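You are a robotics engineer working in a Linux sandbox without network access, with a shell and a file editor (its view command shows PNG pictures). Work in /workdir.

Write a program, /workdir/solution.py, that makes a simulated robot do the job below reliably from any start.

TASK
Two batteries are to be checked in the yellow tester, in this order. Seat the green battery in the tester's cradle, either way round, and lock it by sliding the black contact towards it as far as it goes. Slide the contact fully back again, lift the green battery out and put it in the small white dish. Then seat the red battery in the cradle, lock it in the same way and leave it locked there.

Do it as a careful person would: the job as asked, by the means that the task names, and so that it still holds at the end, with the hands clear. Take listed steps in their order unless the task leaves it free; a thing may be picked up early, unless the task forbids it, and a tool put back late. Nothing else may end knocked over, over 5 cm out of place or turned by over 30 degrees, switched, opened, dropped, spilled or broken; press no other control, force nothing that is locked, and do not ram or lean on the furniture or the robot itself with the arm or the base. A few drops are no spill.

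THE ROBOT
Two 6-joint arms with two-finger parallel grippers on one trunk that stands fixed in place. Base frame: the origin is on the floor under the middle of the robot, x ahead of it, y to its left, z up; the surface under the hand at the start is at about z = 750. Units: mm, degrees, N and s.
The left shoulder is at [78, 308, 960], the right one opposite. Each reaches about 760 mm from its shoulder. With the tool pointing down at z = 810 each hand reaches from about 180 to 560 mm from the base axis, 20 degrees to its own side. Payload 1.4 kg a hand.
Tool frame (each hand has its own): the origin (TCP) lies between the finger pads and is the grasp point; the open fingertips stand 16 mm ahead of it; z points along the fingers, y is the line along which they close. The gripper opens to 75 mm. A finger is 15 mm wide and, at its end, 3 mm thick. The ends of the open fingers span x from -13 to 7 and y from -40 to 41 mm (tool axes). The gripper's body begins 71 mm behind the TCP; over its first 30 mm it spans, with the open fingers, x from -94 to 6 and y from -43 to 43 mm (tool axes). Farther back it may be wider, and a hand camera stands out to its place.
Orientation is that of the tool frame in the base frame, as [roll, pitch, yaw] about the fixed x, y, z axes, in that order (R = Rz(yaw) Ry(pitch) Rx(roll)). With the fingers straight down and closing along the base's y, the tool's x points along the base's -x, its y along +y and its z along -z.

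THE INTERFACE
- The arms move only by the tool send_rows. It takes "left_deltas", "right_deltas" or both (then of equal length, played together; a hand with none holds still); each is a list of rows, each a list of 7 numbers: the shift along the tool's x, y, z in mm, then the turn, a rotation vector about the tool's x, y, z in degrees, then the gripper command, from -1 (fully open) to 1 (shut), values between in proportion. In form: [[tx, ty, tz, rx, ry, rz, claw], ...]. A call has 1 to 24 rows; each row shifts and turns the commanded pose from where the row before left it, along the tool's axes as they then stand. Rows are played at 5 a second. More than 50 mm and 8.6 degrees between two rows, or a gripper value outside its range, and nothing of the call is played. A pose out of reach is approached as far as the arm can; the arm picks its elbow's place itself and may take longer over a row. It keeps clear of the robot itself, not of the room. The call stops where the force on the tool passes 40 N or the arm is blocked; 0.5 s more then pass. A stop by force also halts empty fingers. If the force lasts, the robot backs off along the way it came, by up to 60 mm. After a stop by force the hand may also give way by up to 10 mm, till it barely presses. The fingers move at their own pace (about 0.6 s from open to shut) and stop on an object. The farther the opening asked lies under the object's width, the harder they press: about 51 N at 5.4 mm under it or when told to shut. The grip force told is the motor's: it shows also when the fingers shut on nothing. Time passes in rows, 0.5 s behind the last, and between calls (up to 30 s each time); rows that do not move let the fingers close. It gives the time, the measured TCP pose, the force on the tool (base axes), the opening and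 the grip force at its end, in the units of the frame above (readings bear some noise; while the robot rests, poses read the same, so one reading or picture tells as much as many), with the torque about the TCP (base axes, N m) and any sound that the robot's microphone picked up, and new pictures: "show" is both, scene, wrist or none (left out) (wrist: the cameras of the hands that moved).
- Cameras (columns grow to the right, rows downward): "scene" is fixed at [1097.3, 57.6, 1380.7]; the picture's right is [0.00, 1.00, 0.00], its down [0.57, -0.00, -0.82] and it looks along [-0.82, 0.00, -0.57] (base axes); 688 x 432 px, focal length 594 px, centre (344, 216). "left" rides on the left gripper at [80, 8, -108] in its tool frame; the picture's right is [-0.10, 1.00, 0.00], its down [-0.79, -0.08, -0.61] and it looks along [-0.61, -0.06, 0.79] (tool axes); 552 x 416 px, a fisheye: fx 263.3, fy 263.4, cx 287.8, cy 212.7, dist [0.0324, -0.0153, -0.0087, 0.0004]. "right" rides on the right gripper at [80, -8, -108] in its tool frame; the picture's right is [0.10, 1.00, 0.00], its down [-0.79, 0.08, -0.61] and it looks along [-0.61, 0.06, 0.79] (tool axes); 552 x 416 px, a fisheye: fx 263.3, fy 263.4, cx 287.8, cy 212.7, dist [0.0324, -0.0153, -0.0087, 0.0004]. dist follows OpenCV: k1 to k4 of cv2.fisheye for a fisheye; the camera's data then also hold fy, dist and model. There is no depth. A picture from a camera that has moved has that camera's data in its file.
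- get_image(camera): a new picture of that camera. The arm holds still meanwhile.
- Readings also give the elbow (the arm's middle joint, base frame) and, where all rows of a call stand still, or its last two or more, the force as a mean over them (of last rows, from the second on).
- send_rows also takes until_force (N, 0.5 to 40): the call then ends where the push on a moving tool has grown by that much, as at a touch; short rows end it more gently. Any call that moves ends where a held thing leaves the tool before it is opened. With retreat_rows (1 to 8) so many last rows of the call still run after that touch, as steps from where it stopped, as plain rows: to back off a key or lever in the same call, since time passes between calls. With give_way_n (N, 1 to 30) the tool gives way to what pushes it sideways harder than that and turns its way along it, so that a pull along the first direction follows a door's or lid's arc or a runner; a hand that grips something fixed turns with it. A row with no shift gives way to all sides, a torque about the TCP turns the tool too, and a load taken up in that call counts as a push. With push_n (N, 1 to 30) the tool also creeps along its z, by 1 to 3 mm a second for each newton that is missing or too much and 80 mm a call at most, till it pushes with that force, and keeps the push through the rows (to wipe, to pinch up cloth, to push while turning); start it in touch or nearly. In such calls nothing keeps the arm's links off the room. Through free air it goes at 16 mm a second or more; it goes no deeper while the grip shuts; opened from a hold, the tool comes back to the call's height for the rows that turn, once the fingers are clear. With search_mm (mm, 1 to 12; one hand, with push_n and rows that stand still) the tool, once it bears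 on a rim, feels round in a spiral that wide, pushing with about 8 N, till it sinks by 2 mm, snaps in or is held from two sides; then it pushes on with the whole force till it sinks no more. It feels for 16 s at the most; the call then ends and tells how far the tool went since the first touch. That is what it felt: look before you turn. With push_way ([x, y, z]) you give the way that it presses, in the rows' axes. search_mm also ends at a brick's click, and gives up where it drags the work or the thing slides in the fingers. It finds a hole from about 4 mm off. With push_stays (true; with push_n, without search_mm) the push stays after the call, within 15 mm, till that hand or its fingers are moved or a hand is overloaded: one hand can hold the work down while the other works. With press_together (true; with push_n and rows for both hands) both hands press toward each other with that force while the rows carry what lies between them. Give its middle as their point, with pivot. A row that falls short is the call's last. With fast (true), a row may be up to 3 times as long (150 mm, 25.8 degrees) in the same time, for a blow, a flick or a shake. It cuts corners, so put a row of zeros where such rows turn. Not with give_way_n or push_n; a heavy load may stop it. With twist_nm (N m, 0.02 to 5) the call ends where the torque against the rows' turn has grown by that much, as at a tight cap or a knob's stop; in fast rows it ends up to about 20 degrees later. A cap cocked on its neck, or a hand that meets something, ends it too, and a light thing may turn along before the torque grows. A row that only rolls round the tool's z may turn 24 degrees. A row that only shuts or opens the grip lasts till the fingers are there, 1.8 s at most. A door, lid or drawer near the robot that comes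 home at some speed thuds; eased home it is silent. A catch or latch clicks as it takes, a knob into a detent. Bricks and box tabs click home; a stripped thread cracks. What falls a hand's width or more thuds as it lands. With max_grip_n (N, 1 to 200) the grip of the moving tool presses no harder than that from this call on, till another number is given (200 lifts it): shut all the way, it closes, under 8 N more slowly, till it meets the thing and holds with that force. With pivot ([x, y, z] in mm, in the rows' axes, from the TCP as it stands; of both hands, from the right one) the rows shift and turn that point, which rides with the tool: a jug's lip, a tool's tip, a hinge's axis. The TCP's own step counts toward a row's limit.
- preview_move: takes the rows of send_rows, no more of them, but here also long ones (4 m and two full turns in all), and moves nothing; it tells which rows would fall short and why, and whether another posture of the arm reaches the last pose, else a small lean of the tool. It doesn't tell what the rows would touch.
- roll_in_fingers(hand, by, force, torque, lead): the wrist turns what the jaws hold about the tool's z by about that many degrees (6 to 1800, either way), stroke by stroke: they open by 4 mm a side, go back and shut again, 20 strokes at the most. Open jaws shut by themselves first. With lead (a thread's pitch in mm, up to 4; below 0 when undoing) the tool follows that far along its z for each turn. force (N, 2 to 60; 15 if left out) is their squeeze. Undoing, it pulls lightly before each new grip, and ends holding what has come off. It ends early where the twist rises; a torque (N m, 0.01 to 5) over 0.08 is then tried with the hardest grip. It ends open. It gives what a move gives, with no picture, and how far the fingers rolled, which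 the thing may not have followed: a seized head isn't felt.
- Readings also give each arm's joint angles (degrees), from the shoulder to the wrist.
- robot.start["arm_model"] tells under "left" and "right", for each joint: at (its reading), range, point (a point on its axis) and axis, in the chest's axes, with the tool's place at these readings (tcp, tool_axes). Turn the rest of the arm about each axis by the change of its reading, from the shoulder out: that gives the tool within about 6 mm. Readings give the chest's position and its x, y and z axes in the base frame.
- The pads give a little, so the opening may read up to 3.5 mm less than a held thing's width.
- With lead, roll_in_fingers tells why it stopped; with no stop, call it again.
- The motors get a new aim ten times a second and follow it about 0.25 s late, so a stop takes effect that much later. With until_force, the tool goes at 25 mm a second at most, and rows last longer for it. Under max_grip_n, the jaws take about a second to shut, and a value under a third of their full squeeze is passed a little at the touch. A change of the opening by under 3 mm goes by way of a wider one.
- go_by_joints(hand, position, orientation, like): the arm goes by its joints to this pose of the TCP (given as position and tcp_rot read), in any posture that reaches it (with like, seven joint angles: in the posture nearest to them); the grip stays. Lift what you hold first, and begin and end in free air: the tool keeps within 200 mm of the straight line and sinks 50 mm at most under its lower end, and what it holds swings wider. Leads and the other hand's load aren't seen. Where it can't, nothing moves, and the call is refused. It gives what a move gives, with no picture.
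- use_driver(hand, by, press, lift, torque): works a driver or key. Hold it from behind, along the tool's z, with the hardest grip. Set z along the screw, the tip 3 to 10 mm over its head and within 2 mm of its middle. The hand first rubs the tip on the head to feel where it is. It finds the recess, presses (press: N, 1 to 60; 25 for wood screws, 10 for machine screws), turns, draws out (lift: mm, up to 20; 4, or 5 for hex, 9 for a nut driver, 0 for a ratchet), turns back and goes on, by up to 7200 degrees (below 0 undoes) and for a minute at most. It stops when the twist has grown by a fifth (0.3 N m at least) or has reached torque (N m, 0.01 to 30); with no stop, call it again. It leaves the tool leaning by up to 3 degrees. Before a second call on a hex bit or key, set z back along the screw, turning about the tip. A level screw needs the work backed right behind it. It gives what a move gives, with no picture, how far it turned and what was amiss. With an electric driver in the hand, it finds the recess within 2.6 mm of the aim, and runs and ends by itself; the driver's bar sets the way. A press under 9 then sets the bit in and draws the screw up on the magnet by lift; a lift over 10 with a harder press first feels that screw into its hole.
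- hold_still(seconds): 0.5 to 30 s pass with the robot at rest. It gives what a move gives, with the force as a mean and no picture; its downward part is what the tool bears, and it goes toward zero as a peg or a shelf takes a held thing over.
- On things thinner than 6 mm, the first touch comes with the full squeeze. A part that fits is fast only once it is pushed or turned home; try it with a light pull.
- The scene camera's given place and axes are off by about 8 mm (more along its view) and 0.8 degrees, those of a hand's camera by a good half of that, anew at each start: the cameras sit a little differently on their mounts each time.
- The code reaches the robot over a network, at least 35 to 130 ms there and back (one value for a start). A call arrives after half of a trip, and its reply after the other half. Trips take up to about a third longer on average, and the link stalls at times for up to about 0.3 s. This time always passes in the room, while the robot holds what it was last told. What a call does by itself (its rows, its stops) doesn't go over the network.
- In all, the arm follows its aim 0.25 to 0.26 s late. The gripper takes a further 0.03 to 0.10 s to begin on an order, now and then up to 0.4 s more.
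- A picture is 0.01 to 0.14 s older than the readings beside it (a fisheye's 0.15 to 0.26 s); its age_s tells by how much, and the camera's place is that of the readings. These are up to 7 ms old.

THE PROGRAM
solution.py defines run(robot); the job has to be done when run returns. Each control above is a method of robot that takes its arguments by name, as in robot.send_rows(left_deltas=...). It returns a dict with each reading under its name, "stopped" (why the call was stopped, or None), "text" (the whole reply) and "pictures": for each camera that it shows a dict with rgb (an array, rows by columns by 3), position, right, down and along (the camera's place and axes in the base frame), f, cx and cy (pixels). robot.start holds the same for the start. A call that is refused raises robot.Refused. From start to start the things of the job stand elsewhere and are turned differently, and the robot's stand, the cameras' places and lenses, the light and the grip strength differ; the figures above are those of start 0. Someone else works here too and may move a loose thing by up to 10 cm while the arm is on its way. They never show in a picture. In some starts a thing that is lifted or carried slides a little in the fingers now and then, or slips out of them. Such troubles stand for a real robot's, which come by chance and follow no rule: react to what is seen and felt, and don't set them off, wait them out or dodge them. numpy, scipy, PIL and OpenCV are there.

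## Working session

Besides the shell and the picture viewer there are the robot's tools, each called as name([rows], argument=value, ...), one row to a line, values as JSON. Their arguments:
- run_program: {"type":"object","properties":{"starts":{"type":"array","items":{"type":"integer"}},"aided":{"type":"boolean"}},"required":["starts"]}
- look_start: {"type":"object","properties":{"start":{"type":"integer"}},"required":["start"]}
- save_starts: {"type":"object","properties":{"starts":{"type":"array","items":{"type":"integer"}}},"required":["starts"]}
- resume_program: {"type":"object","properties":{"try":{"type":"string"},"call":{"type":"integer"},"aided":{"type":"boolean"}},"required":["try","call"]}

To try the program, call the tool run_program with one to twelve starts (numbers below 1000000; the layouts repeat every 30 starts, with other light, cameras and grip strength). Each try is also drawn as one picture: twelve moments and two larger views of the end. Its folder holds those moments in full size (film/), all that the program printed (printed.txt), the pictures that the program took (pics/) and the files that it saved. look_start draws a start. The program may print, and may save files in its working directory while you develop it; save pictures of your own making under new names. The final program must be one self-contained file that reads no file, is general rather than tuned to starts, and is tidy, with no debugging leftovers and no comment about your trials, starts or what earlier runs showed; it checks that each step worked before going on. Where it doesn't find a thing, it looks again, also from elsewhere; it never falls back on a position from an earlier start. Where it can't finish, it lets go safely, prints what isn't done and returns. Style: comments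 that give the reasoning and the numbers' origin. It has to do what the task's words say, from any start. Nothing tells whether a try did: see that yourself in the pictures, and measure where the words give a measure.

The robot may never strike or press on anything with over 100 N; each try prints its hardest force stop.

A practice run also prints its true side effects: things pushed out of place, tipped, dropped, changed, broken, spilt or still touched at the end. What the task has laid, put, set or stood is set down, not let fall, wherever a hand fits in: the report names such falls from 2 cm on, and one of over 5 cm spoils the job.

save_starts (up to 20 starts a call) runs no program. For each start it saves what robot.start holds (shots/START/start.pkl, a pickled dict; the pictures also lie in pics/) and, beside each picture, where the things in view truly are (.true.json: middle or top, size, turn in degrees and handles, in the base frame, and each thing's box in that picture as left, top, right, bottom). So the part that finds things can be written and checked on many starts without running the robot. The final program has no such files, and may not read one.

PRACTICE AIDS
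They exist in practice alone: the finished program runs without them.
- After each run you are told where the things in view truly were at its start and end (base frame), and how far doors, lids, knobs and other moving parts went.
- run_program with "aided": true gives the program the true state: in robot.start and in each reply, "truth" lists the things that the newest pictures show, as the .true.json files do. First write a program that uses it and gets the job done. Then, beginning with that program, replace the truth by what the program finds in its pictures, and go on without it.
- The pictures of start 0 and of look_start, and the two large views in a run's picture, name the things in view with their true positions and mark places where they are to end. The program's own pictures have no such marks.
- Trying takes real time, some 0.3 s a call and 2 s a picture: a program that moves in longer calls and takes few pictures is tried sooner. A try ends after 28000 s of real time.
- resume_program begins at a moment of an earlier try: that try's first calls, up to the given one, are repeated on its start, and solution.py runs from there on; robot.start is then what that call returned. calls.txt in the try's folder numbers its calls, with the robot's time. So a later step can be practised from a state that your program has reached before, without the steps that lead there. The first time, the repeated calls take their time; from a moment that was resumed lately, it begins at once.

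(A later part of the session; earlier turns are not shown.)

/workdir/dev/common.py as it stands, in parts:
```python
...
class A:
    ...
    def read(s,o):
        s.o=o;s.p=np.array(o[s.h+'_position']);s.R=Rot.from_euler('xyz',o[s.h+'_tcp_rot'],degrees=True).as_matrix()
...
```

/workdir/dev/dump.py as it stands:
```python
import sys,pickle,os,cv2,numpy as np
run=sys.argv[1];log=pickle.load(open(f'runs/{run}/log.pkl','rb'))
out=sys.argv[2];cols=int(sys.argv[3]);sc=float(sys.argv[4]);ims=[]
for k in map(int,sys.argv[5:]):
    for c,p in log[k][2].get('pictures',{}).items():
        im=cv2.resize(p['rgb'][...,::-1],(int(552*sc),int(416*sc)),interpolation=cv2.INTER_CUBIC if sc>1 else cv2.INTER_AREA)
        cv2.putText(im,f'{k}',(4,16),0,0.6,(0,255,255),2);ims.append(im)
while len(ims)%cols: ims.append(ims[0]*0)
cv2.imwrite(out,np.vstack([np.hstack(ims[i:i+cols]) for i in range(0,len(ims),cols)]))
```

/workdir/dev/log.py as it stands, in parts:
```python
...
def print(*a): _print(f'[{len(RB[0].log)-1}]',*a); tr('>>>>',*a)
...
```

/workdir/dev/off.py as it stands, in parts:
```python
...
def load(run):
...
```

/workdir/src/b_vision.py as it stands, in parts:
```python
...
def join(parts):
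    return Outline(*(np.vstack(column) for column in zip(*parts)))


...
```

run_program(starts=[65,265,257,287,215,251], aided=true)

```text
start 65: the program ran to its end; ended at 211 s after 150 calls; force stops 0; side effects: none; picture: runs/019_start65/film.png
truly, at the start (base frame, mm): aa battery middle [480.0, 168.0, 757.0], turned 109.0 degrees; tester cradle top [421.0, 3.0, 764.0], turned -90.0 degrees; contact slider middle [421.0, -36.0, 775.0], slid to 0.0 (shut 0.0, open 16.0); white weighing dish middle [445.0, -260.0, 757.0], turned 81.0 degrees; aa battery middle [359.0, -123.0, 757.0], turned 148.0 degrees; cell tester middle [435.0, 0.0, 765.0], turned -90.0 degrees; green-spot cap middle [611.0, -39.0, 821.0], turned -40.0 degrees; green-topped cylinder middle [611.0, -39.0, 789.0], turned -40.0 degrees; pass bin middle [645.0, -155.0, 775.0], turned -90.0 degrees; blue-spot cap middle [611.0, 33.0, 821.0], turned -90.0 degrees; front belt selector middle [596.0, 328.0, 802.0], turned to 0.0 degrees (shut -45.0, open 45.0); reject bin middle [645.0, -285.0, 775.0], turned -90.0 degrees; blue-topped cylinder middle [611.0, 33.0, 789.0], turned -90.0 degrees; orange-spot cap middle [679.0, -39.0, 821.0], turned 60.0 degrees; rear belt selector middle [596.0, 262.0, 802.0], turned to 0.0 degrees (shut -45.0, open 45.0); orange-topped cylinder middle [679.0, -39.0, 789.0], turned 60.0 degrees
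truly, at the end (base frame, mm): aa battery middle [445.0, -259.0, 761.0], turned 80.0 degrees; tester cradle top [421.0, 3.0, 764.0], turned -90.0 degrees; contact slider middle [421.0, -20.0, 775.0], slid to 16.0 (shut 0.0, open 16.0); white weighing dish middle [445.0, -260.0, 757.0], turned 81.0 degrees; aa battery middle [422.0, 11.0, 771.0], turned -90.0 degrees; front belt selector middle [596.0, 328.0, 802.0], turned to 0.0 degrees (shut -45.0, open 45.0); rear belt selector middle [596.0, 262.0, 802.0], turned to 0.0 degrees (shut -45.0, open 45.0); speed table note middle [619.0, 429.0, 751.0], its own corners [[567.0, 479.0, 750.0], [567.0, 379.0, 750.0], [672.0, 379.0, 750.0], [672.0, 479.0, 750.0]], 100% lying open; power switch middle [659.0, 340.0, 796.0], turned to 11.0 degrees (shut -11.0, open 11.0); speed dial middle [596.0, 196.0, 802.0], turned to 90.0 degrees (shut 0.0, open 180.0); reject bin middle [645.0, -285.0, 775.0], turned -90.0 degrees; front drive wheel middle [691.0, 534.0, 801.0], turned to 0.0 degrees (shut 0.0, open 360.0); mode dial middle [596.0, 131.0, 802.0], turned to 0.0 degrees (shut 0.0, open 60.0); jog button middle [659.0, 215.0, 794.0], slid to -0.0 (shut 0.0, open 3.0); reset button middle [659.0, 180.0, 794.0], slid to -0.0 (shut 0.0, open 3.0)
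truly, parts that move: contact slider slides from 0 (shut) to 16 (open) mm: 0 at the start, 0 to 16.1 on the way, 16 at the end; front belt selector turns from -45 (shut) to 45 (open) degrees: 0 at the start, 0 to 0 on the way, 0 at the end; rear belt selector turns from -45 (shut) to 45 (open) degrees: 0 at the start, 0 to 0 on the way, 0 at the end; power switch turns from -11 (shut) to 11 (open) degrees: 11 at the start, 11 to 11 on the way, 11 at the end; speed dial turns from 0 (shut) to 180 (open) degrees: 90 at the start, 90 to 90 on the way, 90 at the end; mode dial turns from 0 (shut) to 60 (open) degrees: 0 at the start, 0 to 0 on the way, 0 at the end; emergency stop button slides from 0 (shut) to 6 (open) mm: 0 at the start, 0 to 0 on the way, 0 at the end; reset button slides from 0 (shut) to 3 (open) mm: -0 at the start, -0 to -0 on the way, -0 at the end
[150] Done.

start 265: the program ran to its end; ended at 229 s after 168 calls; force stops 0; side effects: none; picture: runs/019_start265/film.png
truly, at the start (base frame, mm): aa battery middle [533.0, 93.0, 757.0], turned 16.0 degrees; tester cradle top [471.0, -47.0, 764.0], turned -90.0 degrees; contact slider middle [471.0, -86.0, 775.0], slid to 0.0 (shut 0.0, open 16.0); white weighing dish middle [525.0, -235.0, 757.0], turned 32.0 degrees; aa battery middle [415.0, -297.0, 757.0], turned 13.0 degrees; cell tester middle [485.0, -50.0, 765.0], turned -90.0 degrees; green-spot cap middle [661.0, -89.0, 821.0], turned -40.0 degrees; green-topped cylinder middle [661.0, -89.0, 789.0], turned -40.0 degrees; blue-spot cap middle [661.0, -17.0, 821.0], turned -90.0 degrees; pass bin middle [695.0, -205.0, 775.0], turned -90.0 degrees; front belt selector middle [646.0, 278.0, 802.0], turned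 to 0.0 degrees (shut -45.0, open 45.0); blue-topped cylinder middle [661.0, -17.0, 789.0], turned -90.0 degrees; reject bin middle [695.0, -335.0, 775.0], turned -90.0 degrees; orange-spot cap middle [729.0, -89.0, 821.0], turned 60.0 degrees; speed table note middle [669.0, 379.0, 751.0], its own corners [[617.0, 429.0, 750.0], [617.0, 329.0, 750.0], [722.0, 329.0, 750.0], [722.0, 429.0, 750.0]], 100% lying open; rear belt selector middle [646.0, 212.0, 802.0], turned to 0.0 degrees (shut -45.0, open 45.0)
truly, at the end (base frame, mm): aa battery middle [527.0, -236.0, 761.0], turned -103.0 degrees; tester cradle top [469.0, -47.0, 764.0], turned -91.0 degrees; contact slider middle [468.0, -70.0, 775.0], slid to 16.0 (shut 0.0, open 16.0); white weighing dish middle [525.0, -235.0, 757.0], turned 32.0 degrees; aa battery middle [470.0, -39.0, 771.0], turned 89.0 degrees; front belt selector middle [646.0, 278.0, 802.0], turned to 0.0 degrees (shut -45.0, open 45.0); speed table note middle [669.0, 379.0, 751.0], its own corners [[617.0, 429.0, 750.0], [617.0, 329.0, 750.0], [722.0, 329.0, 750.0], [722.0, 429.0, 750.0]], 100% lying open; rear belt selector middle [646.0, 212.0, 802.0], turned to 0.0 degrees (shut -45.0, open 45.0); reject bin middle [695.0, -335.0, 775.0], turned -90.0 degrees; cell tester middle [483.0, -50.0, 765.0], turned -91.0 degrees; power switch middle [709.0, 290.0, 796.0], turned to 11.0 degrees (shut -11.0, open 11.0)
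truly, parts that move: contact slider slides from 0 (shut) to 16 (open) mm: 0 at the start, 0 to 16 on the way, 16 at the end; front belt selector turns from -45 (shut) to 45 (open) degrees: 0 at the start, 0 to 0 on the way, 0 at the end; rear belt selector turns from -45 (shut) to 45 (open) degrees: 0 at the start, 0 to 0 on the way, 0 at the end; mode dial turns from 0 (shut) to 60 (open) degrees: 0 at the start, 0 to 0 on the way, 0 at the end; speed dial turns from 0 (shut) to 180 (open) degrees: 90 at the start, 90 to 90 on the way, 90 at the end; emergency stop button slides from 0 (shut) to 6 (open) mm: 0 at the start, 0 to 0 on the way, 0 at the end; reset button slides from 0 (shut) to 3 (open) mm: -0 at the start, -0 to -0 on the way, -0 at the end; jog button slides from 0 (shut) to 3 (open) mm: -0 at the start, -0 to -0 on the way, -0 at the end
[11] seat and lock the green battery: the green battery is not between the fingers
[168] Done.

start 257: the program ran to its end; ended at 175 s after 113 calls; force stops 0; side effects: none; picture: runs/019_start257/film.png
truly, at the start (base frame, mm): aa battery middle [520.0, 4.0, 757.0], turned -41.0 degrees; tester cradle top [421.0, -47.0, 764.0], turned -90.0 degrees; contact slider middle [421.0, -86.0, 775.0], slid to 0.0 (shut 0.0, open 16.0); white weighing dish middle [511.0, -339.0, 757.0], turned 1.0 degrees; aa battery middle [353.0, -134.0, 757.0], turned 50.0 degrees; cell tester middle [435.0, -50.0, 765.0], turned -90.0 degrees; front belt selector middle [596.0, 278.0, 802.0], turned to 0.0 degrees (shut -45.0, open 45.0); speed table note middle [619.0, 379.0, 751.0], its own corners [[567.0, 429.0, 750.0], [566.0, 329.0, 750.0], [671.0, 329.0, 750.0], [672.0, 429.0, 750.0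]], 100% lying open; green-spot cap middle [611.0, -89.0, 821.0], turned -40.0 degrees; rear belt selector middle [596.0, 212.0, 802.0], turned to 0.0 degrees (shut -45.0, open 45.0); green-topped cylinder middle [611.0, -89.0, 789.0], turned -40.0 degrees; pass bin middle [645.0, -205.0, 775.0], turned -90.0 degrees; power switch middle [659.0, 290.0, 796.0], turned to 11.0 degrees (shut -11.0, open 11.0); reject bin middle [645.0, -335.0, 775.0], turned -90.0 degrees; blue-spot cap middle [611.0, -17.0, 821.0], turned -90.0 degrees; speed dial middle [596.0, 146.0, 802.0], turned to 90.0 degrees (shut 0.0, open 180.0)
truly, at the end (base frame, mm): aa battery middle [421.0, -45.0, 771.0], turned -90.0 degrees; tester cradle top [421.0, -47.0, 764.0], turned -90.0 degrees; contact slider middle [421.0, -86.0, 775.0], slid to 0.0 (shut 0.0, open 16.0); white weighing dish middle [511.0, -339.0, 757.0], turned 1.0 degrees; aa battery middle [353.0, -134.0, 757.0], turned 50.0 degrees; front belt selector middle [596.0, 278.0, 802.0], turned to 0.0 degrees (shut -45.0, open 45.0); speed table note middle [619.0, 379.0, 751.0], its own corners [[567.0, 429.0, 750.0], [566.0, 329.0, 750.0], [671.0, 329.0, 750.0], [672.0, 429.0, 750.0]], 100% lying open; rear belt selector middle [596.0, 212.0, 802.0], turned to 0.0 degrees (shut -45.0, open 45.0); reject bin middle [645.0, -335.0, 775.0], turned -90.0 degrees; power switch middle [659.0, 290.0, 796.0], turned to 11.0 degrees (shut -11.0, open 11.0); front drive wheel middle [691.0, 484.0, 801.0], turned to 0.0 degrees (shut 0.0, open 360.0); speed dial middle [596.0, 146.0, 802.0], turned to 90.0 degrees (shut 0.0, open 180.0); cell tester middle [435.0, -50.0, 765.0], turned -90.0 degrees; pass bin middle [645.0, -205.0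, 775.0], turned -90.0 degrees
truly, parts that move: contact slider slides from 0 (shut) to 16 (open) mm: 0 at the start, 0 to 0 on the way, 0 at the end; front belt selector turns from -45 (shut) to 45 (open) degrees: 0 at the start, 0 to 0 on the way, 0 at the end; rear belt selector turns from -45 (shut) to 45 (open) degrees: 0 at the start, 0 to 0 on the way, 0 at the end; power switch turns from -11 (shut) to 11 (open) degrees: 11 at the start, 11 to 11 on the way, 11 at the end; speed dial turns from 0 (shut) to 180 (open) degrees: 90 at the start, 90 to 90 on the way, 90 at the end; front drive wheel turns from 0 (shut) to 360 (open) degrees: 0 at the start, 0 to 0 on the way, 0 at the end; mode dial turns from 0 (shut) to 60 (open) degrees: 0 at the start, 0 to 0 on the way, 0 at the end; emergency stop button slides from 0 (shut) to 6 (open) mm: 0 at the start, 0 to 0 on the way, 0 at the end
[21] seat and lock the green battery: cannot see the tester
[32] seat and lock the green battery: cannot see the tester
[49] seat and lock the green battery: cannot see the tester
[60] seat and lock the green battery: cannot see the tester
[68] seat and lock the green battery: cannot see the tester
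[85] seat and lock the green battery: cannot see the tester
[96] seat and lock the green battery: cannot see the tester
[104] seat and lock the green battery: cannot see the tester
[113] Not done: seat and lock the green battery; slide the contact back; put the green battery in the dish; seat and lock the red battery

start 287: the program ran to its end; ended at 199 s after 153 calls; force stops 0; side effects: none; picture: runs/019_start287/film.png
truly, at the start (base frame, mm): aa battery middle [520.0, 4.0, 757.0], turned -41.0 degrees; tester cradle top [421.0, -47.0, 764.0], turned -90.0 degrees; contact slider middle [421.0, -86.0, 775.0], slid to 0.0 (shut 0.0, open 16.0); white weighing dish middle [511.0, -339.0, 757.0], turned 1.0 degrees; aa battery middle [353.0, -134.0, 757.0], turned 50.0 degrees; cell tester middle [435.0, -50.0, 765.0], turned -90.0 degrees; front belt selector middle [596.0, 278.0, 802.0], turned to 0.0 degrees (shut -45.0, open 45.0); speed table note middle [619.0, 379.0, 751.0], its own corners [[567.0, 429.0, 750.0], [567.0, 329.0, 750.0], [672.0, 329.0, 750.0], [672.0, 429.0, 750.0]], 100% lying open; green-spot cap middle [611.0, -89.0, 821.0], turned -40.0 degrees; rear belt selector middle [596.0, 212.0, 802.0], turned to 0.0 degrees (shut -45.0, open 45.0); green-topped cylinder middle [611.0, -89.0, 789.0], turned -40.0 degrees; pass bin middle [645.0, -205.0, 775.0], turned -90.0 degrees; reject bin middle [645.0, -335.0, 775.0], turned -90.0 degrees; power switch middle [659.0, 290.0, 796.0], turned to 11.0 degrees (shut -11.0, open 11.0); blue-spot cap middle [611.0, -17.0, 821.0], turned -90.0 degrees; speed dial middle [596.0, 146.0, 802.0], turned to 90.0 degrees (shut 0.0, open 180.0)
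truly, at the end (base frame, mm): aa battery middle [464.0, 250.0, 757.0], turned -36.0 degrees; tester cradle top [422.0, -47.0, 764.0], turned -90.0 degrees; contact slider middle [422.0, -85.0, 775.0], slid to 0.0 (shut 0.0, open 16.0); white weighing dish middle [511.0, -339.0, 757.0], turned 1.0 degrees; aa battery middle [353.0, -134.0, 757.0], turned 50.0 degrees; front belt selector middle [596.0, 278.0, 802.0], turned to 0.0 degrees (shut -45.0, open 45.0); speed table note middle [619.0, 379.0, 751.0], its own corners [[567.0, 429.0, 750.0], [567.0, 329.0, 750.0], [672.0, 329.0, 750.0], [672.0, 429.0, 750.0]], 100% lying open; rear belt selector middle [596.0, 212.0, 802.0], turned to 0.0 degrees (shut -45.0, open 45.0); reject bin middle [645.0, -335.0, 775.0], turned -90.0 degrees; power switch middle [659.0, 290.0, 796.0], turned to 11.0 degrees (shut -11.0, open 11.0); front drive wheel middle [691.0, 484.0, 801.0], turned to 0.0 degrees (shut 0.0, open 360.0); speed dial middle [596.0, 146.0, 802.0], turned to 90.0 degrees (shut 0.0, open 180.0); sensor lead middle [684.0, 472.0, 759.0]; cell tester middle [436.0, -50.0, 765.0], turned -90.0 degrees; pass bin middle [645.0, -205.0, 775.0], turned -90.0 degrees; pin note middle [712.0, 389.0, 750.0], its own corners [[688.0, 430.0, 750.0], [705.0, 342.0, 750.0], [736.0, 348.0, 750.0], [718.0, 436.0, 750.0]], 100% lying open
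truly, parts that move: contact slider slides from 0 (shut) to 16 (open) mm: 0 at the start, 0 to 0 on the way, 0 at the end; front belt selector turns from -45 (shut) to 45 (open) degrees: 0 at the start, 0 to 0 on the way, 0 at the end; rear belt selector turns from -45 (shut) to 45 (open) degrees: 0 at the start, 0 to 0 on the way, 0 at the end; power switch turns from -11 (shut) to 11 (open) degrees: 11 at the start, 11 to 11 on the way, 11 at the end; speed dial turns from 0 (shut) to 180 (open) degrees: 90 at the start, 90 to 90 on the way, 90 at the end; front drive wheel turns from 0 (shut) to 360 (open) degrees: 0 at the start, 0 to 0 on the way, 0 at the end; mode dial turns from 0 (shut) to 60 (open) degrees: 0 at the start, 0 to 0 on the way, 0 at the end; emergency stop button slides from 0 (shut) to 6 (open) mm: 0 at the start, 0 to 0 on the way, 0 at the end
[28] seat and lock the green battery: the green battery does not lie in the cradle
[52] seat and lock the green battery: the green battery does not lie in the cradle
[76] seat and lock the green battery: the green battery does not lie in the cradle
[97] seat and lock the green battery: the battery did not go down into the cradle
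[107] seat and lock the green battery: the battery is not over its place in the tester
[117] seat and lock the green battery: cannot see the tester
[128] seat and lock the green battery: cannot see the tester
[145] seat and lock the green battery: cannot see the tester
[153] Not done: seat and lock the green battery; slide the contact back; put the green battery in the dish; seat and lock the red battery

start 215: the program ran to its end; ended at 220 s after 169 calls; force stops 0; side effects: none; picture: runs/019_start215/film.png
truly, at the start (base frame, mm): aa battery middle [480.0, 168.0, 757.0], turned 109.0 degrees; tester cradle top [421.0, 3.0, 764.0], turned -90.0 degrees; contact slider middle [421.0, -36.0, 775.0], slid to 0.0 (shut 0.0, open 16.0); white weighing dish middle [445.0, -260.0, 757.0], turned 81.0 degrees; aa battery middle [359.0, -123.0, 757.0], turned 148.0 degrees; cell tester middle [435.0, 0.0, 765.0], turned -90.0 degrees; green-spot cap middle [611.0, -39.0, 821.0], turned -40.0 degrees; green-topped cylinder middle [611.0, -39.0, 789.0], turned -40.0 degrees; pass bin middle [645.0, -155.0, 775.0], turned -90.0 degrees; blue-spot cap middle [611.0, 33.0, 821.0], turned -90.0 degrees; reject bin middle [645.0, -285.0, 775.0], turned -90.0 degrees; blue-topped cylinder middle [611.0, 33.0, 789.0], turned -90.0 degrees; orange-spot cap middle [679.0, -39.0, 821.0], turned 60.0 degrees; front belt selector middle [596.0, 328.0, 802.0], turned to 0.0 degrees (shut -45.0, open 45.0); orange-topped cylinder middle [679.0, -39.0, 789.0], turned 60.0 degrees; grey test piece tray middle [645.0, -3.0, 759.0], turned -90.0 degrees
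truly, at the end (base frame, mm): aa battery middle [450.0, -259.0, 761.0], turned 80.0 degrees; tester cradle top [421.0, 2.0, 764.0], turned -91.0 degrees; contact slider middle [420.0, -20.0, 775.0], slid to 16.0 (shut 0.0, open 16.0); white weighing dish middle [445.0, -260.0, 757.0], turned 81.0 degrees; aa battery middle [422.0, 10.0, 771.0], turned -91.0 degrees; front belt selector middle [596.0, 328.0, 802.0], turned to 0.0 degrees (shut -45.0, open 45.0); rear belt selector middle [596.0, 262.0, 802.0], turned to 0.0 degrees (shut -45.0, open 45.0); speed table note middle [619.0, 429.0, 751.0], its own corners [[567.0, 479.0, 750.0], [567.0, 379.0, 750.0], [672.0, 379.0, 750.0], [672.0, 479.0, 750.0]], 100% lying open; speed dial middle [596.0, 196.0, 802.0], turned to 90.0 degrees (shut 0.0, open 180.0); power switch middle [659.0, 340.0, 796.0], turned to 11.0 degrees (shut -11.0, open 11.0); reject bin middle [645.0, -285.0, 775.0], turned -90.0 degrees; front drive wheel middle [691.0, 534.0, 801.0], turned to 0.0 degrees (shut 0.0, open 360.0); mode dial middle [596.0, 131.0, 802.0], turned to 0.0 degrees (shut 0.0, open 60.0); jog button middle [659.0, 215.0, 794.0], slid to -0.0 (shut 0.0, open 3.0); reset button middle [659.0, 180.0, 794.0], slid to -0.0 (shut 0.0, open 3.0)
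truly, parts that move: contact slider slides from 0 (shut) to 16 (open) mm: 0 at the start, 0 to 16.1 on the way, 16 at the end; front belt selector turns from -45 (shut) to 45 (open) degrees: 0 at the start, 0 to 0 on the way, 0 at the end; rear belt selector turns from -45 (shut) to 45 (open) degrees: 0 at the start, 0 to 0 on the way, 0 at the end; power switch turns from -11 (shut) to 11 (open) degrees: 11 at the start, 11 to 11 on the way, 11 at the end; speed dial turns from 0 (shut) to 180 (open) degrees: 90 at the start, 90 to 90 on the way, 90 at the end; mode dial turns from 0 (shut) to 60 (open) degrees: 0 at the start, 0 to 0 on the way, 0 at the end; emergency stop button slides from 0 (shut) to 6 (open) mm: 0 at the start, 0 to 0 on the way, 0 at the end; reset button slides from 0 (shut) to 3 (open) mm: -0 at the start, -0 to -0 on the way, -0 at the end
[68] slide the contact back: cannot make out the contact
[169] Done.

start 251: the program ran to its end; ended at 191 s after 101 calls; force stops 0; side effects: none; picture: runs/019_start251/film.png
truly, at the start (base frame, mm): aa battery middle [463.0, 121.0, 757.0], turned 113.0 degrees; tester cradle top [471.0, -47.0, 764.0], turned -90.0 degrees; contact slider middle [471.0, -86.0, 775.0], slid to 0.0 (shut 0.0, open 16.0); white weighing dish middle [531.0, -268.0, 757.0], turned -128.0 degrees; aa battery middle [430.0, -263.0, 757.0], turned -34.0 degrees; cell tester middle [485.0, -50.0, 765.0], turned -90.0 degrees; green-spot cap middle [661.0, -89.0, 821.0], turned -40.0 degrees; green-topped cylinder middle [661.0, -89.0, 789.0], turned -40.0 degrees; blue-spot cap middle [661.0, -17.0, 821.0], turned -90.0 degrees; pass bin middle [695.0, -205.0, 775.0], turned -90.0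 degrees; blue-topped cylinder middle [661.0, -17.0, 789.0], turned -90.0 degrees; reject bin middle [695.0, -335.0, 775.0], turned -90.0 degrees; front belt selector middle [646.0, 278.0, 802.0], turned to 0.0 degrees (shut -45.0, open 45.0); orange-spot cap middle [729.0, -89.0, 821.0], turned 60.0 degrees; grey test piece tray middle [695.0, -53.0, 759.0], turned -90.0 degrees; orange-topped cylinder middle [729.0, -89.0, 789.0], turned 60.0 degrees
truly, at the end (base frame, mm): aa battery middle [463.0, 121.0, 757.0], turned 113.0 degrees; tester cradle top [471.0, -47.0, 764.0], turned -90.0 degrees; contact slider middle [471.0, -86.0, 775.0], slid to 0.0 (shut 0.0, open 16.0); white weighing dish middle [531.0, -268.0, 757.0], turned -128.0 degrees; aa battery middle [430.0, -263.0, 757.0], turned -34.0 degrees; front belt selector middle [646.0, 278.0, 802.0], turned to 0.0 degrees (shut -45.0, open 45.0); speed table note middle [669.0, 379.0, 751.0], its own corners [[617.0, 429.0, 750.0], [617.0, 329.0, 750.0], [722.0, 329.0, 750.0], [722.0, 429.0, 750.0]], 100% lying open; rear belt selector middle [646.0, 212.0, 802.0], turned to 0.0 degrees (shut -45.0, open 45.0); reject bin middle [695.0, -335.0, 775.0], turned -90.0 degrees; cell tester middle [485.0, -50.0, 765.0], turned -90.0 degrees; power switch middle [709.0, 290.0, 796.0], turned to 11.0 degrees (shut -11.0, open 11.0)
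truly, parts that move: contact slider slides from 0 (shut) to 16 (open) mm: 0 at the start, 0 to 0 on the way, 0 at the end; front belt selector turns from -45 (shut) to 45 (open) degrees: 0 at the start, 0 to 0 on the way, 0 at the end; mode dial turns from 0 (shut) to 60 (open) degrees: 0 at the start, 0 to 0 on the way, 0 at the end; speed dial turns from 0 (shut) to 180 (open) degrees: 90 at the start, 90 to 90 on the way, 90 at the end; emergency stop button slides from 0 (shut) to 6 (open) mm: 0 at the start, 0 to 0 on the way, 0 at the end; rear belt selector turns from -45 (shut) to 45 (open) degrees: 0 at the start, 0 to 0 on the way, 0 at the end; power switch turns from -11 (shut) to 11 (open) degrees: 11 at the start, 11 to 11 on the way, 11 at the end; reset button slides from 0 (shut) to 3 (open) mm: -0 at the start, -0 to -0 on the way, -0 at the end
[5] seat and lock the green battery: cannot see the tester
[14] seat and lock the green battery: cannot see the tester
[38] seat and lock the green battery: cannot see the tester
[47] seat and lock the green battery: cannot see the tester
[56] seat and lock the green battery: cannot see the tester
[80] seat and lock the green battery: cannot see the tester
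[89] seat and lock the green battery: cannot see the tester
[98] seat and lock the green battery: cannot see the tester
[101] Not done: seat and lock the green battery; slide the contact back; put the green battery in the dish; seat and lock the red battery
```

```bash
cd /workdir; for r in 251 257 287; do echo == $r; grep "fit_tester\|tip in T\|>>>>\|posture" runs/019_start$r/trace.txt | head -24 | cut -c1-130; done
```

```text
== 251
  0 fit_tester [480.6 -58.4 770.8] yaw 0.7 dip -0.1 sup 0.98 seen 1.0
  0 fit_tester [508.2 -65.2 769.5] yaw -179.0 dip 0.5 sup 0.69 seen 1.0
  3   posture yaw 91 pitch 30 roll 0 q [ 31.  48.  61.  54.  65. -54.]
  5 fit_tester None
  5 fit_tester None
  5 >>>> seat and lock the green battery: cannot see the tester
  7 fit_tester None
  7 fit_tester None
 10 fit_tester [480.5 -59.  770.5] yaw 0.6 dip 0.4 sup 0.98 seen 1.0
 10 fit_tester [508.  -66.1 768.9] yaw -179.1 dip -0.0 sup 0.7 seen 1.0
 12   posture yaw 91 pitch 30 roll 0 q [ 31.  48.  61.  54.  65. -54.]
 14 fit_tester None
 14 fit_tester None
 14 >>>> seat and lock the green battery: cannot see the tester
 16 fit_tester None
 16 fit_tester None
 19 fit_tester [480.5 -58.9 770.7] yaw 0.6 dip 0.4 sup 0.98 seen 1.0
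 19 fit_tester [508. -66. 769.] yaw -179.0 dip 0.1 sup 0.7 seen 1.0
 20   posture yaw 180 pitch 10 roll 0 q [ 26.  17. 106.  48.  94.  26.]
 21 fit_tester [476.5 -44.  773.8] yaw -1.7 dip -3.3 sup 0.92 seen 0.94
 21 fit_tester [504.4 -50.8 775.4] yaw 178.3 dip 3.6 sup 0.68 seen 0.94
 22   posture yaw -180 pitch 10 roll 0 q [20. 37. 77. 57. 93. 19.]
 23 fit_tester [479.3 -43.8 768.5] yaw -1.7 dip -2.6 sup 1.0 seen 1.0
 23 fit_tester [507.1 -50.7 769.9] yaw 178.2 dip 2.7 sup 0.72 seen 1.0
== 257
  0 fit_tester [431.7 -46.6 784.7] yaw 0.4 dip -0.5 sup 0.8 seen 1.0
  0 fit_tester [459.8 -52.4 785. ] yaw -179.7 dip 0.4 sup 0.66 seen 1.0
  3   posture yaw 90 pitch 20 roll 0 q [ 41.  48.  60.  59.  75. -47.]
  5 fit_tester [421.8 -49.1 765.7] yaw 1.1 dip -0.6 sup 0.9 seen 1.0
  5 fit_tester [450.  -54.5 765.9] yaw -178.9 dip 0.1 sup 0.66 seen 1.0
  5   tip in T [ 7.7 15.5 95.8] err -2.06 [-0.9  0.6  0. ]
  6   posture yaw 139 pitch 25 roll 0 q [33. 61. 50. 44. 88. -8.]
 16   posture yaw 92 pitch 24 roll 0 q [ 41.  48.  74.  42.  73. -44.]
 17 fit_tester [420.2 -51.6 764.1] yaw 1.4 dip -0.1 sup 0.74 seen 0.95
 17   tip in T [-0.3  2.7 39.6] err -2.15 [-0.7  0.7  0. ]
 19 fit_tester [422.1 -49.1 763.8] yaw 1.8 dip -0.1 sup 0.69 seen 0.92
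 19   tip in T [-2.5  5.4 34.1] err -1.96 [-0.6  0.8  0. ]
 21 fit_tester None
 21 >>>> seat and lock the green battery: cannot see the tester
 25 fit_tester [421.3 -48.9 765.6] yaw 1.5 dip 0.1 sup 0.95 seen 1.0
 25 fit_tester [449.5 -54.1 765.4] yaw -178.5 dip -0.6 sup 0.66 seen 1.0
 26   posture yaw 92 pitch 25 roll 0 q [ 41.  47.  75.  41.  73. -44.]
 27 fit_tester [419.8 -51.  763.4] yaw 1.4 dip 0.0 sup 0.71 seen 0.95
 27   tip in T [ 1.   1.8 41.8] err -1.4 [-0.5  0.8  0. ]
 30 fit_tester [422.1 -48.9 764.7] yaw 1.7 dip -0.0 sup 0.66 seen 0.91
 30   tip in T [-2.7  6.2 32.8] err -2.04 [-0.4  0.8  0. ]
 32 fit_tester None
 32 >>>> seat and lock the green battery: cannot see the tester
 36 fit_tester [421.6 -48.4 764.9] yaw 1.6 dip 0.3 sup 0.94 seen 1.0
== 287
  0 fit_tester [417.5 -55.7 755.6] yaw -0.6 dip 0.7 sup 0.98 seen 1.0
  0 fit_tester [444.1 -63.9 752.7] yaw -179.8 dip 0.3 sup 0.72 seen 1.0
  3   posture yaw 90 pitch 15 roll 0 q [ 42.  50.  55.  65.  79. -47.]
  5 fit_tester [422.  -48.2 766.8] yaw 0.9 dip -0.4 sup 0.96 seen 1.0
  5 fit_tester [450.1 -53.7 766.9] yaw -179.1 dip 0.2 sup 0.68 seen 1.0
  5   tip in T [-0.5 20.  95.1] err -3.23 [-1.2  0.4  0. ]
  6   posture yaw 137 pitch 20 roll 0 q [ 33.  65.  40.  55.  88. -10.]
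 16   posture yaw 91 pitch 20 roll 0 q [ 43.  52.  66.  49.  77. -45.]
 17 fit_tester [420.4 -51.3 764.5] yaw 0.9 dip -0.1 sup 0.95 seen 0.92
 17   tip in T [ 1.1  1.2 36.3] err -3.71 [-0.8  0.6  0. ]
 19 fit_tester [421.3 -49.4 763.3] yaw 1.1 dip -0.1 sup 0.92 seen 0.91
 19   tip in T [-1.6  1.7 30.3] err -3.05 [-0.7  0.7  0. ]
 21 fit_tester [421.6 -48.3 761.9] yaw 1.2 dip -0.0 sup 0.9 seen 0.88
 21   tip in T [-1.2  1.3 18.2] err -0.9 [-0.6  0.7  0. ]
 24 fit_tester [420.9 -49.5 765.5] yaw 1.2 dip -0.1 sup 0.91 seen 0.83
 24   tip in T [-1.3  4.   7.1] err -2.38 [-0.5  0.8  0. ]
 28 fit_tester [421.7 -49.1 764.6] yaw 1.2 dip -0.0 sup 0.94 seen 0.9
 28   tip in T [ 0.3  2.4 31.9] err -3.03 [-0.6  0.8  0. ]
 28 >>>> seat and lock the green battery: the green battery does not lie in the cradle
 30   posture yaw 91 pitch 10 roll 0 q [ 45.  59.  51.  63.  84. -43.]
 31 fit_tester [420.3 -50.4 764. ] yaw 1.0 dip -0.0 sup 0.91 seen 0.95
 31   tip in T [ 0.4  4.8 42.2] err -3.07 [-0.8  0.8  0. ]
 33 fit_tester [420.  -50.1 763.8] yaw 0.8 dip -0.1 sup 0.92 seen 0.85
 33   tip in T [-0.   2.4 27.1] err -2.88 [-0.8  0.9  0. ]
```

```bash
cd /workdir; python dev/dump.py 019_start251 /tmp/m1.png 3 1 5 7 21;python dev/dump.py 019_start257 /tmp/m2.png 3 1 5 17 21; python dev/dump.py 019_start287 /tmp/m3.png 3 1 17 24 28; python -c "
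import cv2,numpy as np;cv2.imwrite('/tmp/m.png',np.vstack([cv2.imread(f'/tmp/m{i}.png') for i in (1,2,3)]))"; grep -v " l to \| r to " runs/019_start287/trace.txt | awk '$1>=24 && $1<=117' | grep -v "tip in T\|fit_tester \[" | cut -c1-130 | head -70
```

```text
 24 fit_battery [419.4 -47.3 774. ] yaw 90.6 dip -2.1 sup 0.54 seen 0.28
 24 fit_battery [419.  -48.6 773. ] yaw 90.4 dip -2.4 sup 0.57 seen 0.3
 24 fit_battery [419.5 -44.  774.4] yaw 90.6 dip -8.7 sup 0.54 seen 0.28
 24 fit_battery [419.7 -63.1 772.6] yaw 91.2 dip -4.2 sup 0.22 seen 0.39
 24 fit_battery [419.1 -37.3 775.7] yaw 91.0 dip -2.5 sup 0.13 seen 0.33
 24   held [-2.7 -0.1 -2.1] [0.93, 0.01, -0.37]
 25 == release [20]
 28 battery_patches [array([420.5, -62.2, 764.5])]
 28 fit_battery [420.4 -45.9 771.6] yaw 91.0 dip -0.4 sup 0.78 seen 0.8
 28 cap_first (array([420.4, -45.9, 771.6]), 91)
 28 fit_battery [420.2 -44.5 769.9] yaw 90.4 dip -9.7 sup 0.79 seen 0.83
 28 >>>> seat and lock the green battery: the green battery does not lie in the cradle
 28 == recover []
 29 == seat ['green']
 29 == pick_up ['green', 'tester']
 30   posture yaw 91 pitch 10 roll 0 q [ 45.  59.  51.  63.  84. -43.]
 31 battery_patches [array([419. , -62.2, 764.5])]
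 31 fit_battery [419.  -47.4 771.3] yaw 90.7 dip -0.1 sup 0.81 seen 0.8
 31 cap_first (array([419. , -47.4, 771.3]), 91)
 31 == grip_battery ['green', 21, 768.5]
 31 == shut_on ['green', 21, 768.5]
 33 fit_battery [418.6 -47.5 770.6] yaw 90.5 dip -0.3 sup 0.72 seen 1.0
 36 fit_battery [420.9 -48.3 770.1] yaw 90.3 dip -0.6 sup 0.74 seen 1.0
 39 fit_battery [421.5 -46.3 804.3] yaw 90.8 dip -2.5 sup 0.69 seen 0.35
 39 fit_battery [421.4 -46.9 803.7] yaw 90.5 dip -2.0 sup 0.69 seen 0.35
 39 fit_battery [421.4 -45.6 805. ] yaw 90.4 dip -2.7 sup 0.69 seen 0.35
 39 fit_battery [421.5 -66.7 804.5] yaw 90.6 dip -1.1 sup 0.15 seen 0.43
 39 fit_battery [421.9 -44.8 805.3] yaw 92.1 dip -4.4 sup 0.53 seen 0.37
 39   held [ 1.6  0.4 -1.6] [0.98, -0.0, -0.22]
 40   posture yaw 91 pitch 15 roll 0 q [ 44.  55.  58.  56.  81. -44.]
 41 fit_battery [422.3 -48.7 804.8] yaw 90.7 dip 2.2 sup 0.69 seen 0.35
 41 fit_battery [422.2 -49.4 804.2] yaw 90.7 dip 2.5 sup 0.69 seen 0.35
 41 fit_battery [422.3 -47.8 805.4] yaw 90.6 dip 1.8 sup 0.75 seen 0.35
 41   held [ 1.8  0.4 -1.9] [0.98, 0.0, -0.22]
 43 fit_battery [420.4 -48.1 796.5] yaw 91.1 dip 2.3 sup 0.81 seen 0.35
 43   held [ 1.9  0.4 -2. ] [0.98, -0.0, -0.22]
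 45 fit_battery [420.3 -49.3 785. ] yaw 91.5 dip 2.0 sup 0.59 seen 0.37
 45 fit_battery [420.6 -50.2 784.3] yaw 92.2 dip 2.3 sup 0.59 seen 0.37
 45 fit_battery [420.2 -48.8 785.8] yaw 91.0 dip 2.7 sup 0.61 seen 0.39
 45 fit_battery [421.3 -69.9 786. ] yaw 91.5 dip 1.7 sup 0.17 seen 0.52
 45 fit_battery [420.4 -24.9 783. ] yaw 91.9 dip 0.7 sup 0.05 seen 0.8
 45   held [ 2.1  0.2 -2.1] [0.97, -0.01, -0.23]
 48 fit_battery [419.6 -51.5 775.3] yaw 91.2 dip 9.3 sup 0.71 seen 0.3
 48   held [ 0.7 -0.2 -3.3] [0.99, -0.0, -0.1]
 49 == release [20]
 52 battery_patches [array([421.2, -65.2, 764.5])]
 52 fit_battery [421.8 -52.1 771.9] yaw 91.3 dip -0.3 sup 0.8 seen 0.76
 52 cap_first (array([421.8, -52.1, 771.9]), 91)
 52 fit_battery [421.6 -50.3 770.9] yaw 91.1 dip -9.2 sup 0.76 seen 0.8
 52 >>>> seat and lock the green battery: the green battery does not lie in the cradle
 52 == recover []
 53 == seat ['green']
 53 == pick_up ['green', 'tester']
 54   posture yaw 91 pitch 10 roll 0 q [ 46.  61.  47.  64.  84. -43.]
 55 battery_patches [array([421.3, -64.1, 764.5])]
 55 fit_battery [421.4 -52.2 771.7] yaw 91.3 dip -0.2 sup 0.77 seen 0.76
 55 cap_first (array([421.4, -52.2, 771.7]), 91)
 55 == grip_battery ['green', 21, 768.5]
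 55 == shut_on ['green', 21, 768.5]
 57 fit_battery [421.6 -52.4 771.2] yaw 90.5 dip -0.2 sup 0.65 seen 1.0
 57 fit_battery [421.6 -52.9 770.7] yaw 90.5 dip 0.2 sup 0.65 seen 1.0
 60 fit_battery [421.6 -53.9 769.7] yaw 90.6 dip -0.6 sup 0.61 seen 1.0
 60 fit_battery [421.7 -53.2 770.4] yaw 90.6 dip -1.0 sup 0.63 seen 1.0
 63 fit_battery [423.2 -53.2 805.2] yaw 91.8 dip -2.0 sup 0.67 seen 0.33
 63 fit_battery [423.2 -53.8 804.7] yaw 91.4 dip -1.8 sup 0.64 seen 0.3
 63 fit_battery [423.3 -52.4 806. ] yaw 91.3 dip -2.4 sup 0.64 seen 0.3
 63 fit_battery [424.2 -74.2 805.5] yaw 92.0 dip -1.5 sup 0.12 seen 0.52
 63 fit_battery [423.6 -51.  806.4] yaw 91.9 dip -5.4 sup 0.69 seen 0.28
 63   held [-0.5  0.  -0.8] [0.98, -0.01, -0.21]
 64   posture yaw 91 pitch 10 roll 0 q [ 46.  60.  49.  63.  84. -43.]
```

View /tmp/m.png

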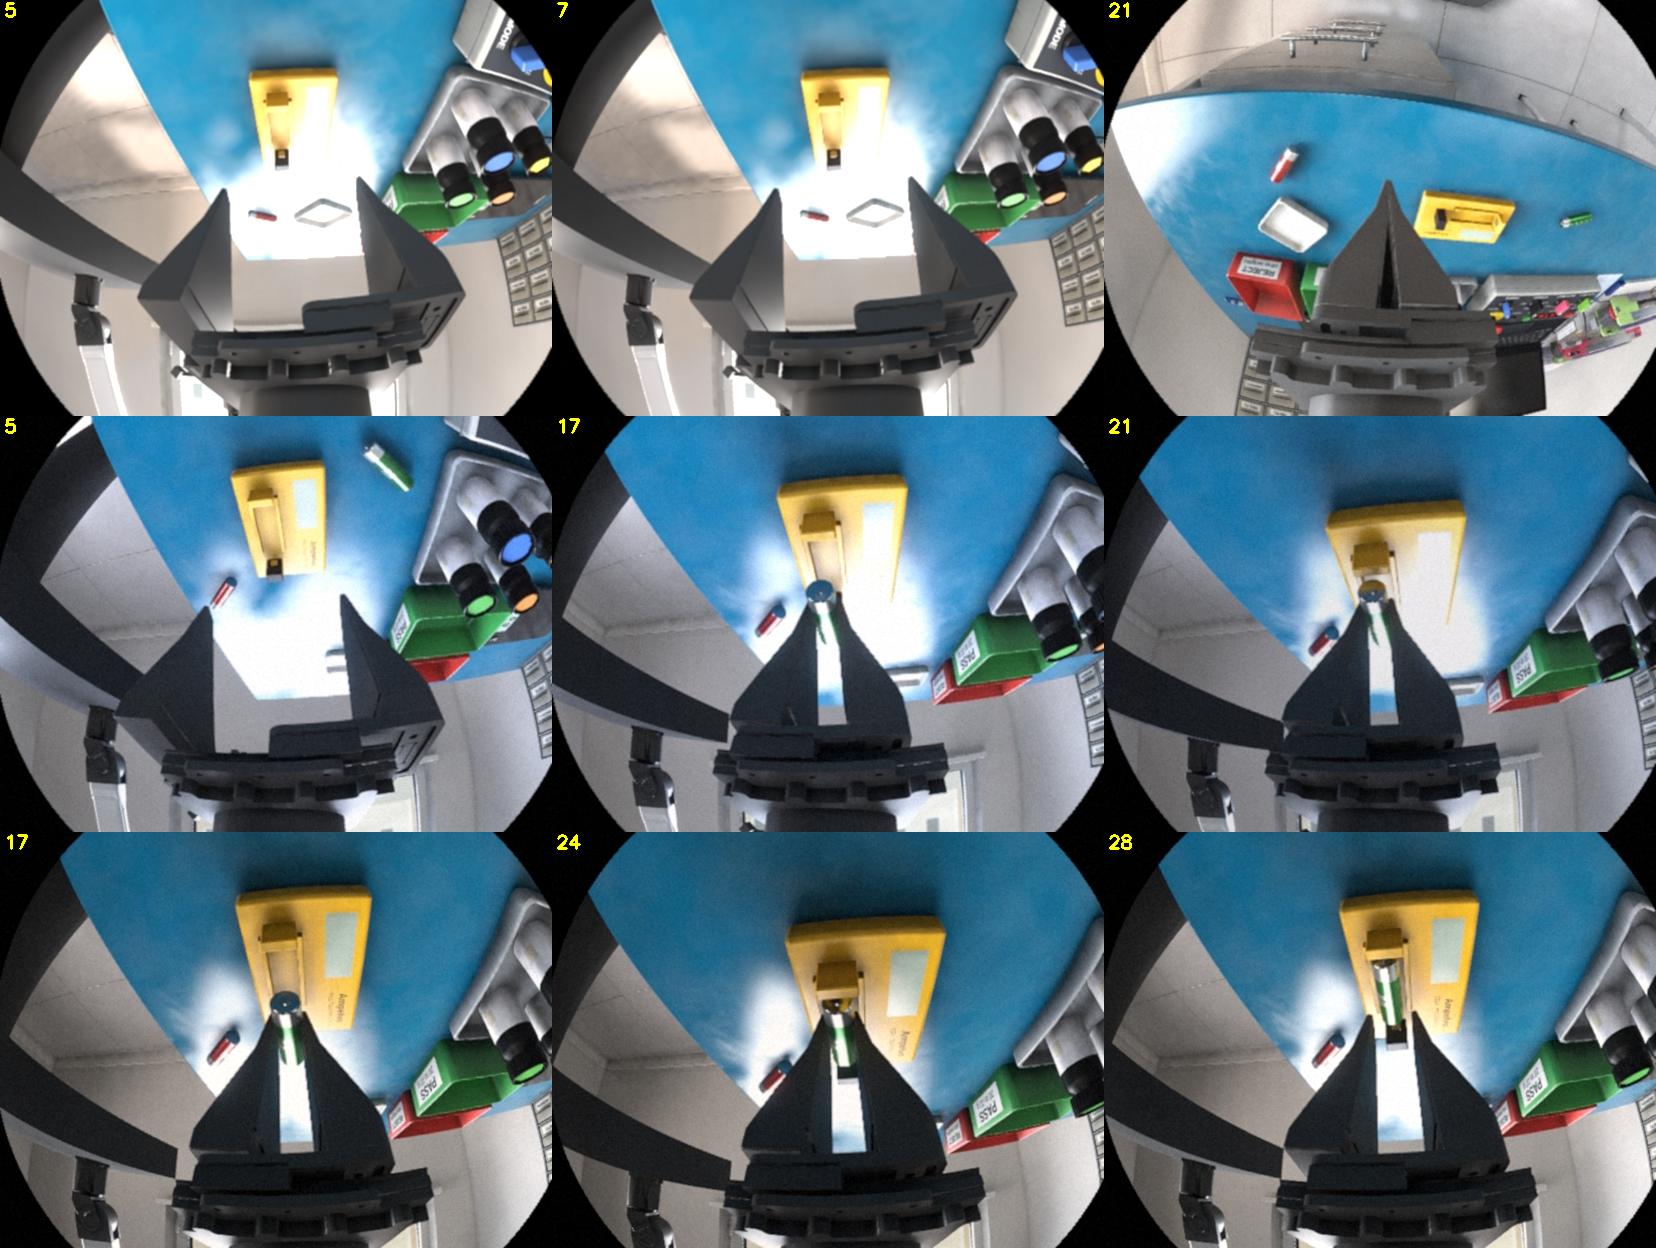

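```bash
cd /workdir; cat > dev/t_piv.py <<'E'
exec(open('dev/off.py').read())
import re,os
for run in sorted(os.listdir('runs')):
    if not('009'<=run<'012' or run>='019'): continue
    log=pickle.load(open(f'runs/{run}/log.pkl','rb'));seq=[]
    L=open(f'runs/{run}/trace.txt').read().split('\n')
    for i,l in enumerate(L):
        if '== grip_battery' in l: seq.append([])
        m=re.match(r' *(\d+) +held \[(.*?)\] \[(.*?)\]',l)
        if m and seq:
            k=int(m[1]);o=log[k][2];(side,pic),=o['pictures'].items();j=k
            while side+'_position' not in log[j][2]: j-=1
            T=[t for t in o.get('truth',[]) if t['name']=='aa battery']
            P=np.array(log[j][2][side+'_position']);R=Rotation.from_euler('xyz',log[j][2][side+'_tcp_rot'],degrees=True).as_matrix()
            t=min(T,key=lambda t:np.linalg.norm(t['centre']-P),default=None)
            ax=np.array(m[3].split(','),float)
            if t: seq[-1].append((k,t.get('tilt'),round(-np.degrees(np.arcsin((R@ax)[2]))),round(np.degrees(np.arctan(-ax[2]/ax[0]))),float(m[2].split()[0])))
    for q in seq:
        if q and (np.ptp([x[3] for x in q])>5 or max(x[1] or 0 for x in q)>7 or np.ptp([x[4] for x in q])>2.5): print(run,' '.join(f'{k}:T{t}/fit{d}/p{p}/x{x}' for k,t,d,p,x in q))
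E
python dev/t_piv.py
```

```text
009_start10 17:T2/fit-2/p11/x-1.8 20:T3/fit-3/p12/x-1.9 22:T3/fit-3/p12/x-2.0 24:T3/fit1/p7/x-2.9 27:T3/fit8/p0/x-4.3
009_start10 81:T8/fit1/p11/x0.1 83:T7/fit2/p11/x0.1 85:T7/fit2/p11/x0.1 88:T7/fit2/p11/x0.1
009_start11 82:T14/fit1/p10/x-3.7 84:T15/fit3/p10/x-4.0 86:T15/fit3/p9/x-4.2 89:T15/fit3/p9/x-4.4
009_start11 111:T141/fit3/p9/x-0.3 114:T142/fit1/p10/x0.1 116:T141/fit2/p9/x0.0 118:T141/fit2/p9/x-0.0 121:T142/fit2/p9/x-0.1
009_start13 91:T37/fit-3/p11/x-1.3 93:T39/fit-3/p11/x-1.3 95:T39/fit-3/p11/x-1.3 98:T39/fit-3/p11/x-1.4
009_start14 79:T13/fit-2/p11/x-1.0 82:T12/fit-2/p11/x-1.2 84:T12/fit-1/p10/x-1.3 87:T12/fit0/p10/x-1.7
009_start3 17:T0/fit0/p9/x0.5 20:T2/fit2/p10/x0.7 24:T1/fit2/p10/x0.7 26:T1/fit4/p7/x0.0 29:T1/fit8/p3/x-0.6
009_start3 83:T10/fit1/p12/x-0.5 87:T10/fit4/p12/x-0.5 89:T10/fit3/p12/x-0.7 92:T10/fit3/p12/x-0.7
009_start7 82:T13/fit3/p11/x-1.5 84:T15/fit5/p11/x-1.6 86:T16/fit5/p11/x-1.7 89:T15/fit5/p10/x-1.9
009_start8 76:T10/fit-1/p10/x-1.4 78:T10/fit-1/p11/x-1.3 80:T10/fit-1/p11/x-1.3 83:T10/fit0/p10/x-1.5
009_start8 97:T8/fit0/p11/x-2.5 100:T7/fit0/p10/x-2.0 102:T7/fit0/p10/x-2.1 104:T6/fit0/p10/x-2.1 107:T6/fit1/p9/x-2.2
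009_start9 81:T13/fit0/p11/x-2.2 83:T14/fit0/p11/x-2.4 86:T14/fit0/p11/x-2.5 89:T14/fit1/p10/x-2.8
010_start15 17:T3/fit0/p10/x-3.3 19:T2/fit1/p8/x-3.7 21:T2/fit7/p2/x-4.9 23:T2/fit5/p5/x-4.4 26:T2/fit8/p2/x-5.0
010_start15 91:T13/fit2/p16/x-0.1 93:T18/fit2/p16/x-0.2 96:T18/fit2/p16/x-0.0 99:T17/fit1/p15/x-0.1
010_start18 80:T12/fit0/p10/x-1.1 82:T12/fit0/p10/x-1.4 84:T13/fit0/p10/x-1.6 87:T13/fit1/p9/x-1.9
010_start19 83:T12/fit1/p11/x0.2 87:T13/fit0/p11/x0.1 91:T13/fit1/p10/x-0.1 94:T13/fit0/p10/x-0.4
010_start21 83:T32/fit-5/p12/x-1.1 85:T31/fit-4/p12/x-1.4 88:T31/fit-4/p12/x-1.6 91:T31/fit-4/p11/x-1.8
010_start23 15:T1/fit0/p11/x-0.5 18:T3/fit-1/p10/x-0.8 21:T2/fit-1/p10/x-0.7 23:T2/fit2/p7/x-1.5 26:T2/fit6/p3/x-2.2
010_start23 81:T13/fit0/p10/x0.1 83:T13/fit1/p11/x0.2 85:T14/fit0/p11/x0.2 88:T14/fit1/p11/x0.2
010_start24 86:T18/fit4/p10/x-2.3 88:T15/fit6/p9/x-2.5 92:T15/fit6/p9/x-2.7 95:T15/fit6/p9/x-2.9
010_start26 87:T47/fit0/p10/x-1.4 89:T47/fit0/p10/x-1.9 93:T47/fit1/p10/x-2.2 96:T47/fit1/p9/x-2.5
010_start27 80:T39/fit-1/p12/x1.1 82:T40/fit0/p12/x0.9 84:T40/fit1/p11/x0.9 87:T39/fit2/p10/x0.7
010_start28 74:T24/fit0/p10/x-1.4 76:T23/fit0/p10/x-1.5 78:T23/fit0/p10/x-1.8 81:T23/fit1/p9/x-2.2
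010_start29 16:T2/fit-4/p9/x-1.1 18:T4/fit-2/p10/x-0.8 20:T4/fit-2/p10/x-0.8 22:T4/fit5/p3/x-1.9 25:T4/fit4/p4/x-1.8
011_start15 15:T2/fit0/p10/x-0.1 17:T1/fit1/p8/x-0.5 20:T1/fit7/p3/x-1.5 23:T1/fit6/p4/x-1.2 26:T2/fit13/p-3/x-2.4
011_start15 84:T15/fit1/p20/x0.2 86:T16/fit1/p20/x0.2 90:T16/fit1/p20/x0.3 93:T16/fit1/p20/x0.3
011_start20 82:T39/fit0/p11/x-1.7 84:T38/fit1/p11/x-2.0 86:T38/fit1/p10/x-2.2 89:T38/fit2/p10/x-2.4
011_start24 89:T12/fit3/p10/x-1.2 91:T14/fit5/p10/x-1.5 94:T15/fit5/p9/x-1.7 97:T15/fit6/p9/x-1.9
011_start24 127:T38/fit4/p10/x-0.9 129:T37/fit3/p10/x-0.8 131:T37/fit3/p10/x-0.8 133:T37/fit3/p10/x-0.9 136:T37/fit3/p10/x-0.9
011_start24 151:T33/fit3/p10/x-0.5 153:T33/fit3/p10/x-0.5 155:T33/fit4/p10/x-0.6 157:T33/fit3/p10/x-0.5 160:T32/fit4/p9/x-0.7
019_start215 104:T30/fit-5/p12/x-0.8 106:T28/fit-6/p12/x-0.9 108:T29/fit-5/p12/x-1.0 111:T28/fit-5/p11/x-1.1
019_start265 111:T25/fit-4/p10/x-1.8 113:T23/fit-6/p10/x-1.8 115:T23/fit-6/p10/x-1.7 118:T23/fit-6/p10/x-1.8
019_start265 133:T16/fit8/p9/x-0.8 135:T10/fit4/p10/x-0.6 137:T10/fit4/p10/x-0.7 139:T10/fit5/p9/x-0.8 142:T10/fit5/p9/x-0.9
019_start287 39:T2/fit-3/p13/x1.6 41:T5/fit1/p13/x1.8 43:T5/fit2/p13/x1.9 45:T5/fit1/p13/x2.1 48:T5/fit9/p6/x0.7
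019_start287 63:T15/fit-3/p12/x-0.5 65:T15/fit-2/p12/x-0.5 67:T15/fit-4/p13/x-0.1 69:T15/fit2/p7/x-1.4 72:T15/fit-2/p11/x-0.7
019_start287 88:T27/fit-2/p12/x-0.1 90:T27/fit-3/p13/x0.1 92:T27/fit-5/p14/x0.4 94:T27/fit-5/p14/x0.5 97:T27/fit-14/p24/x-19.0 101:T30/fit-10/p34/x-13.7 103:T30/fit-9/p34/x-14.1 107:T30/fit-7/p33/x-19.6 111:T35/fit1/p33/x-20.8 113:T35/fit1/p33/x-21.6 124:T39/fit2/p33/x-21.6
019_start65 90:T11/fit-4/p12/x-0.6 92:T10/fit-5/p11/x-1.0 94:T10/fit-5/p11/x-1.2 97:T10/fit-3/p10/x-1.5
```

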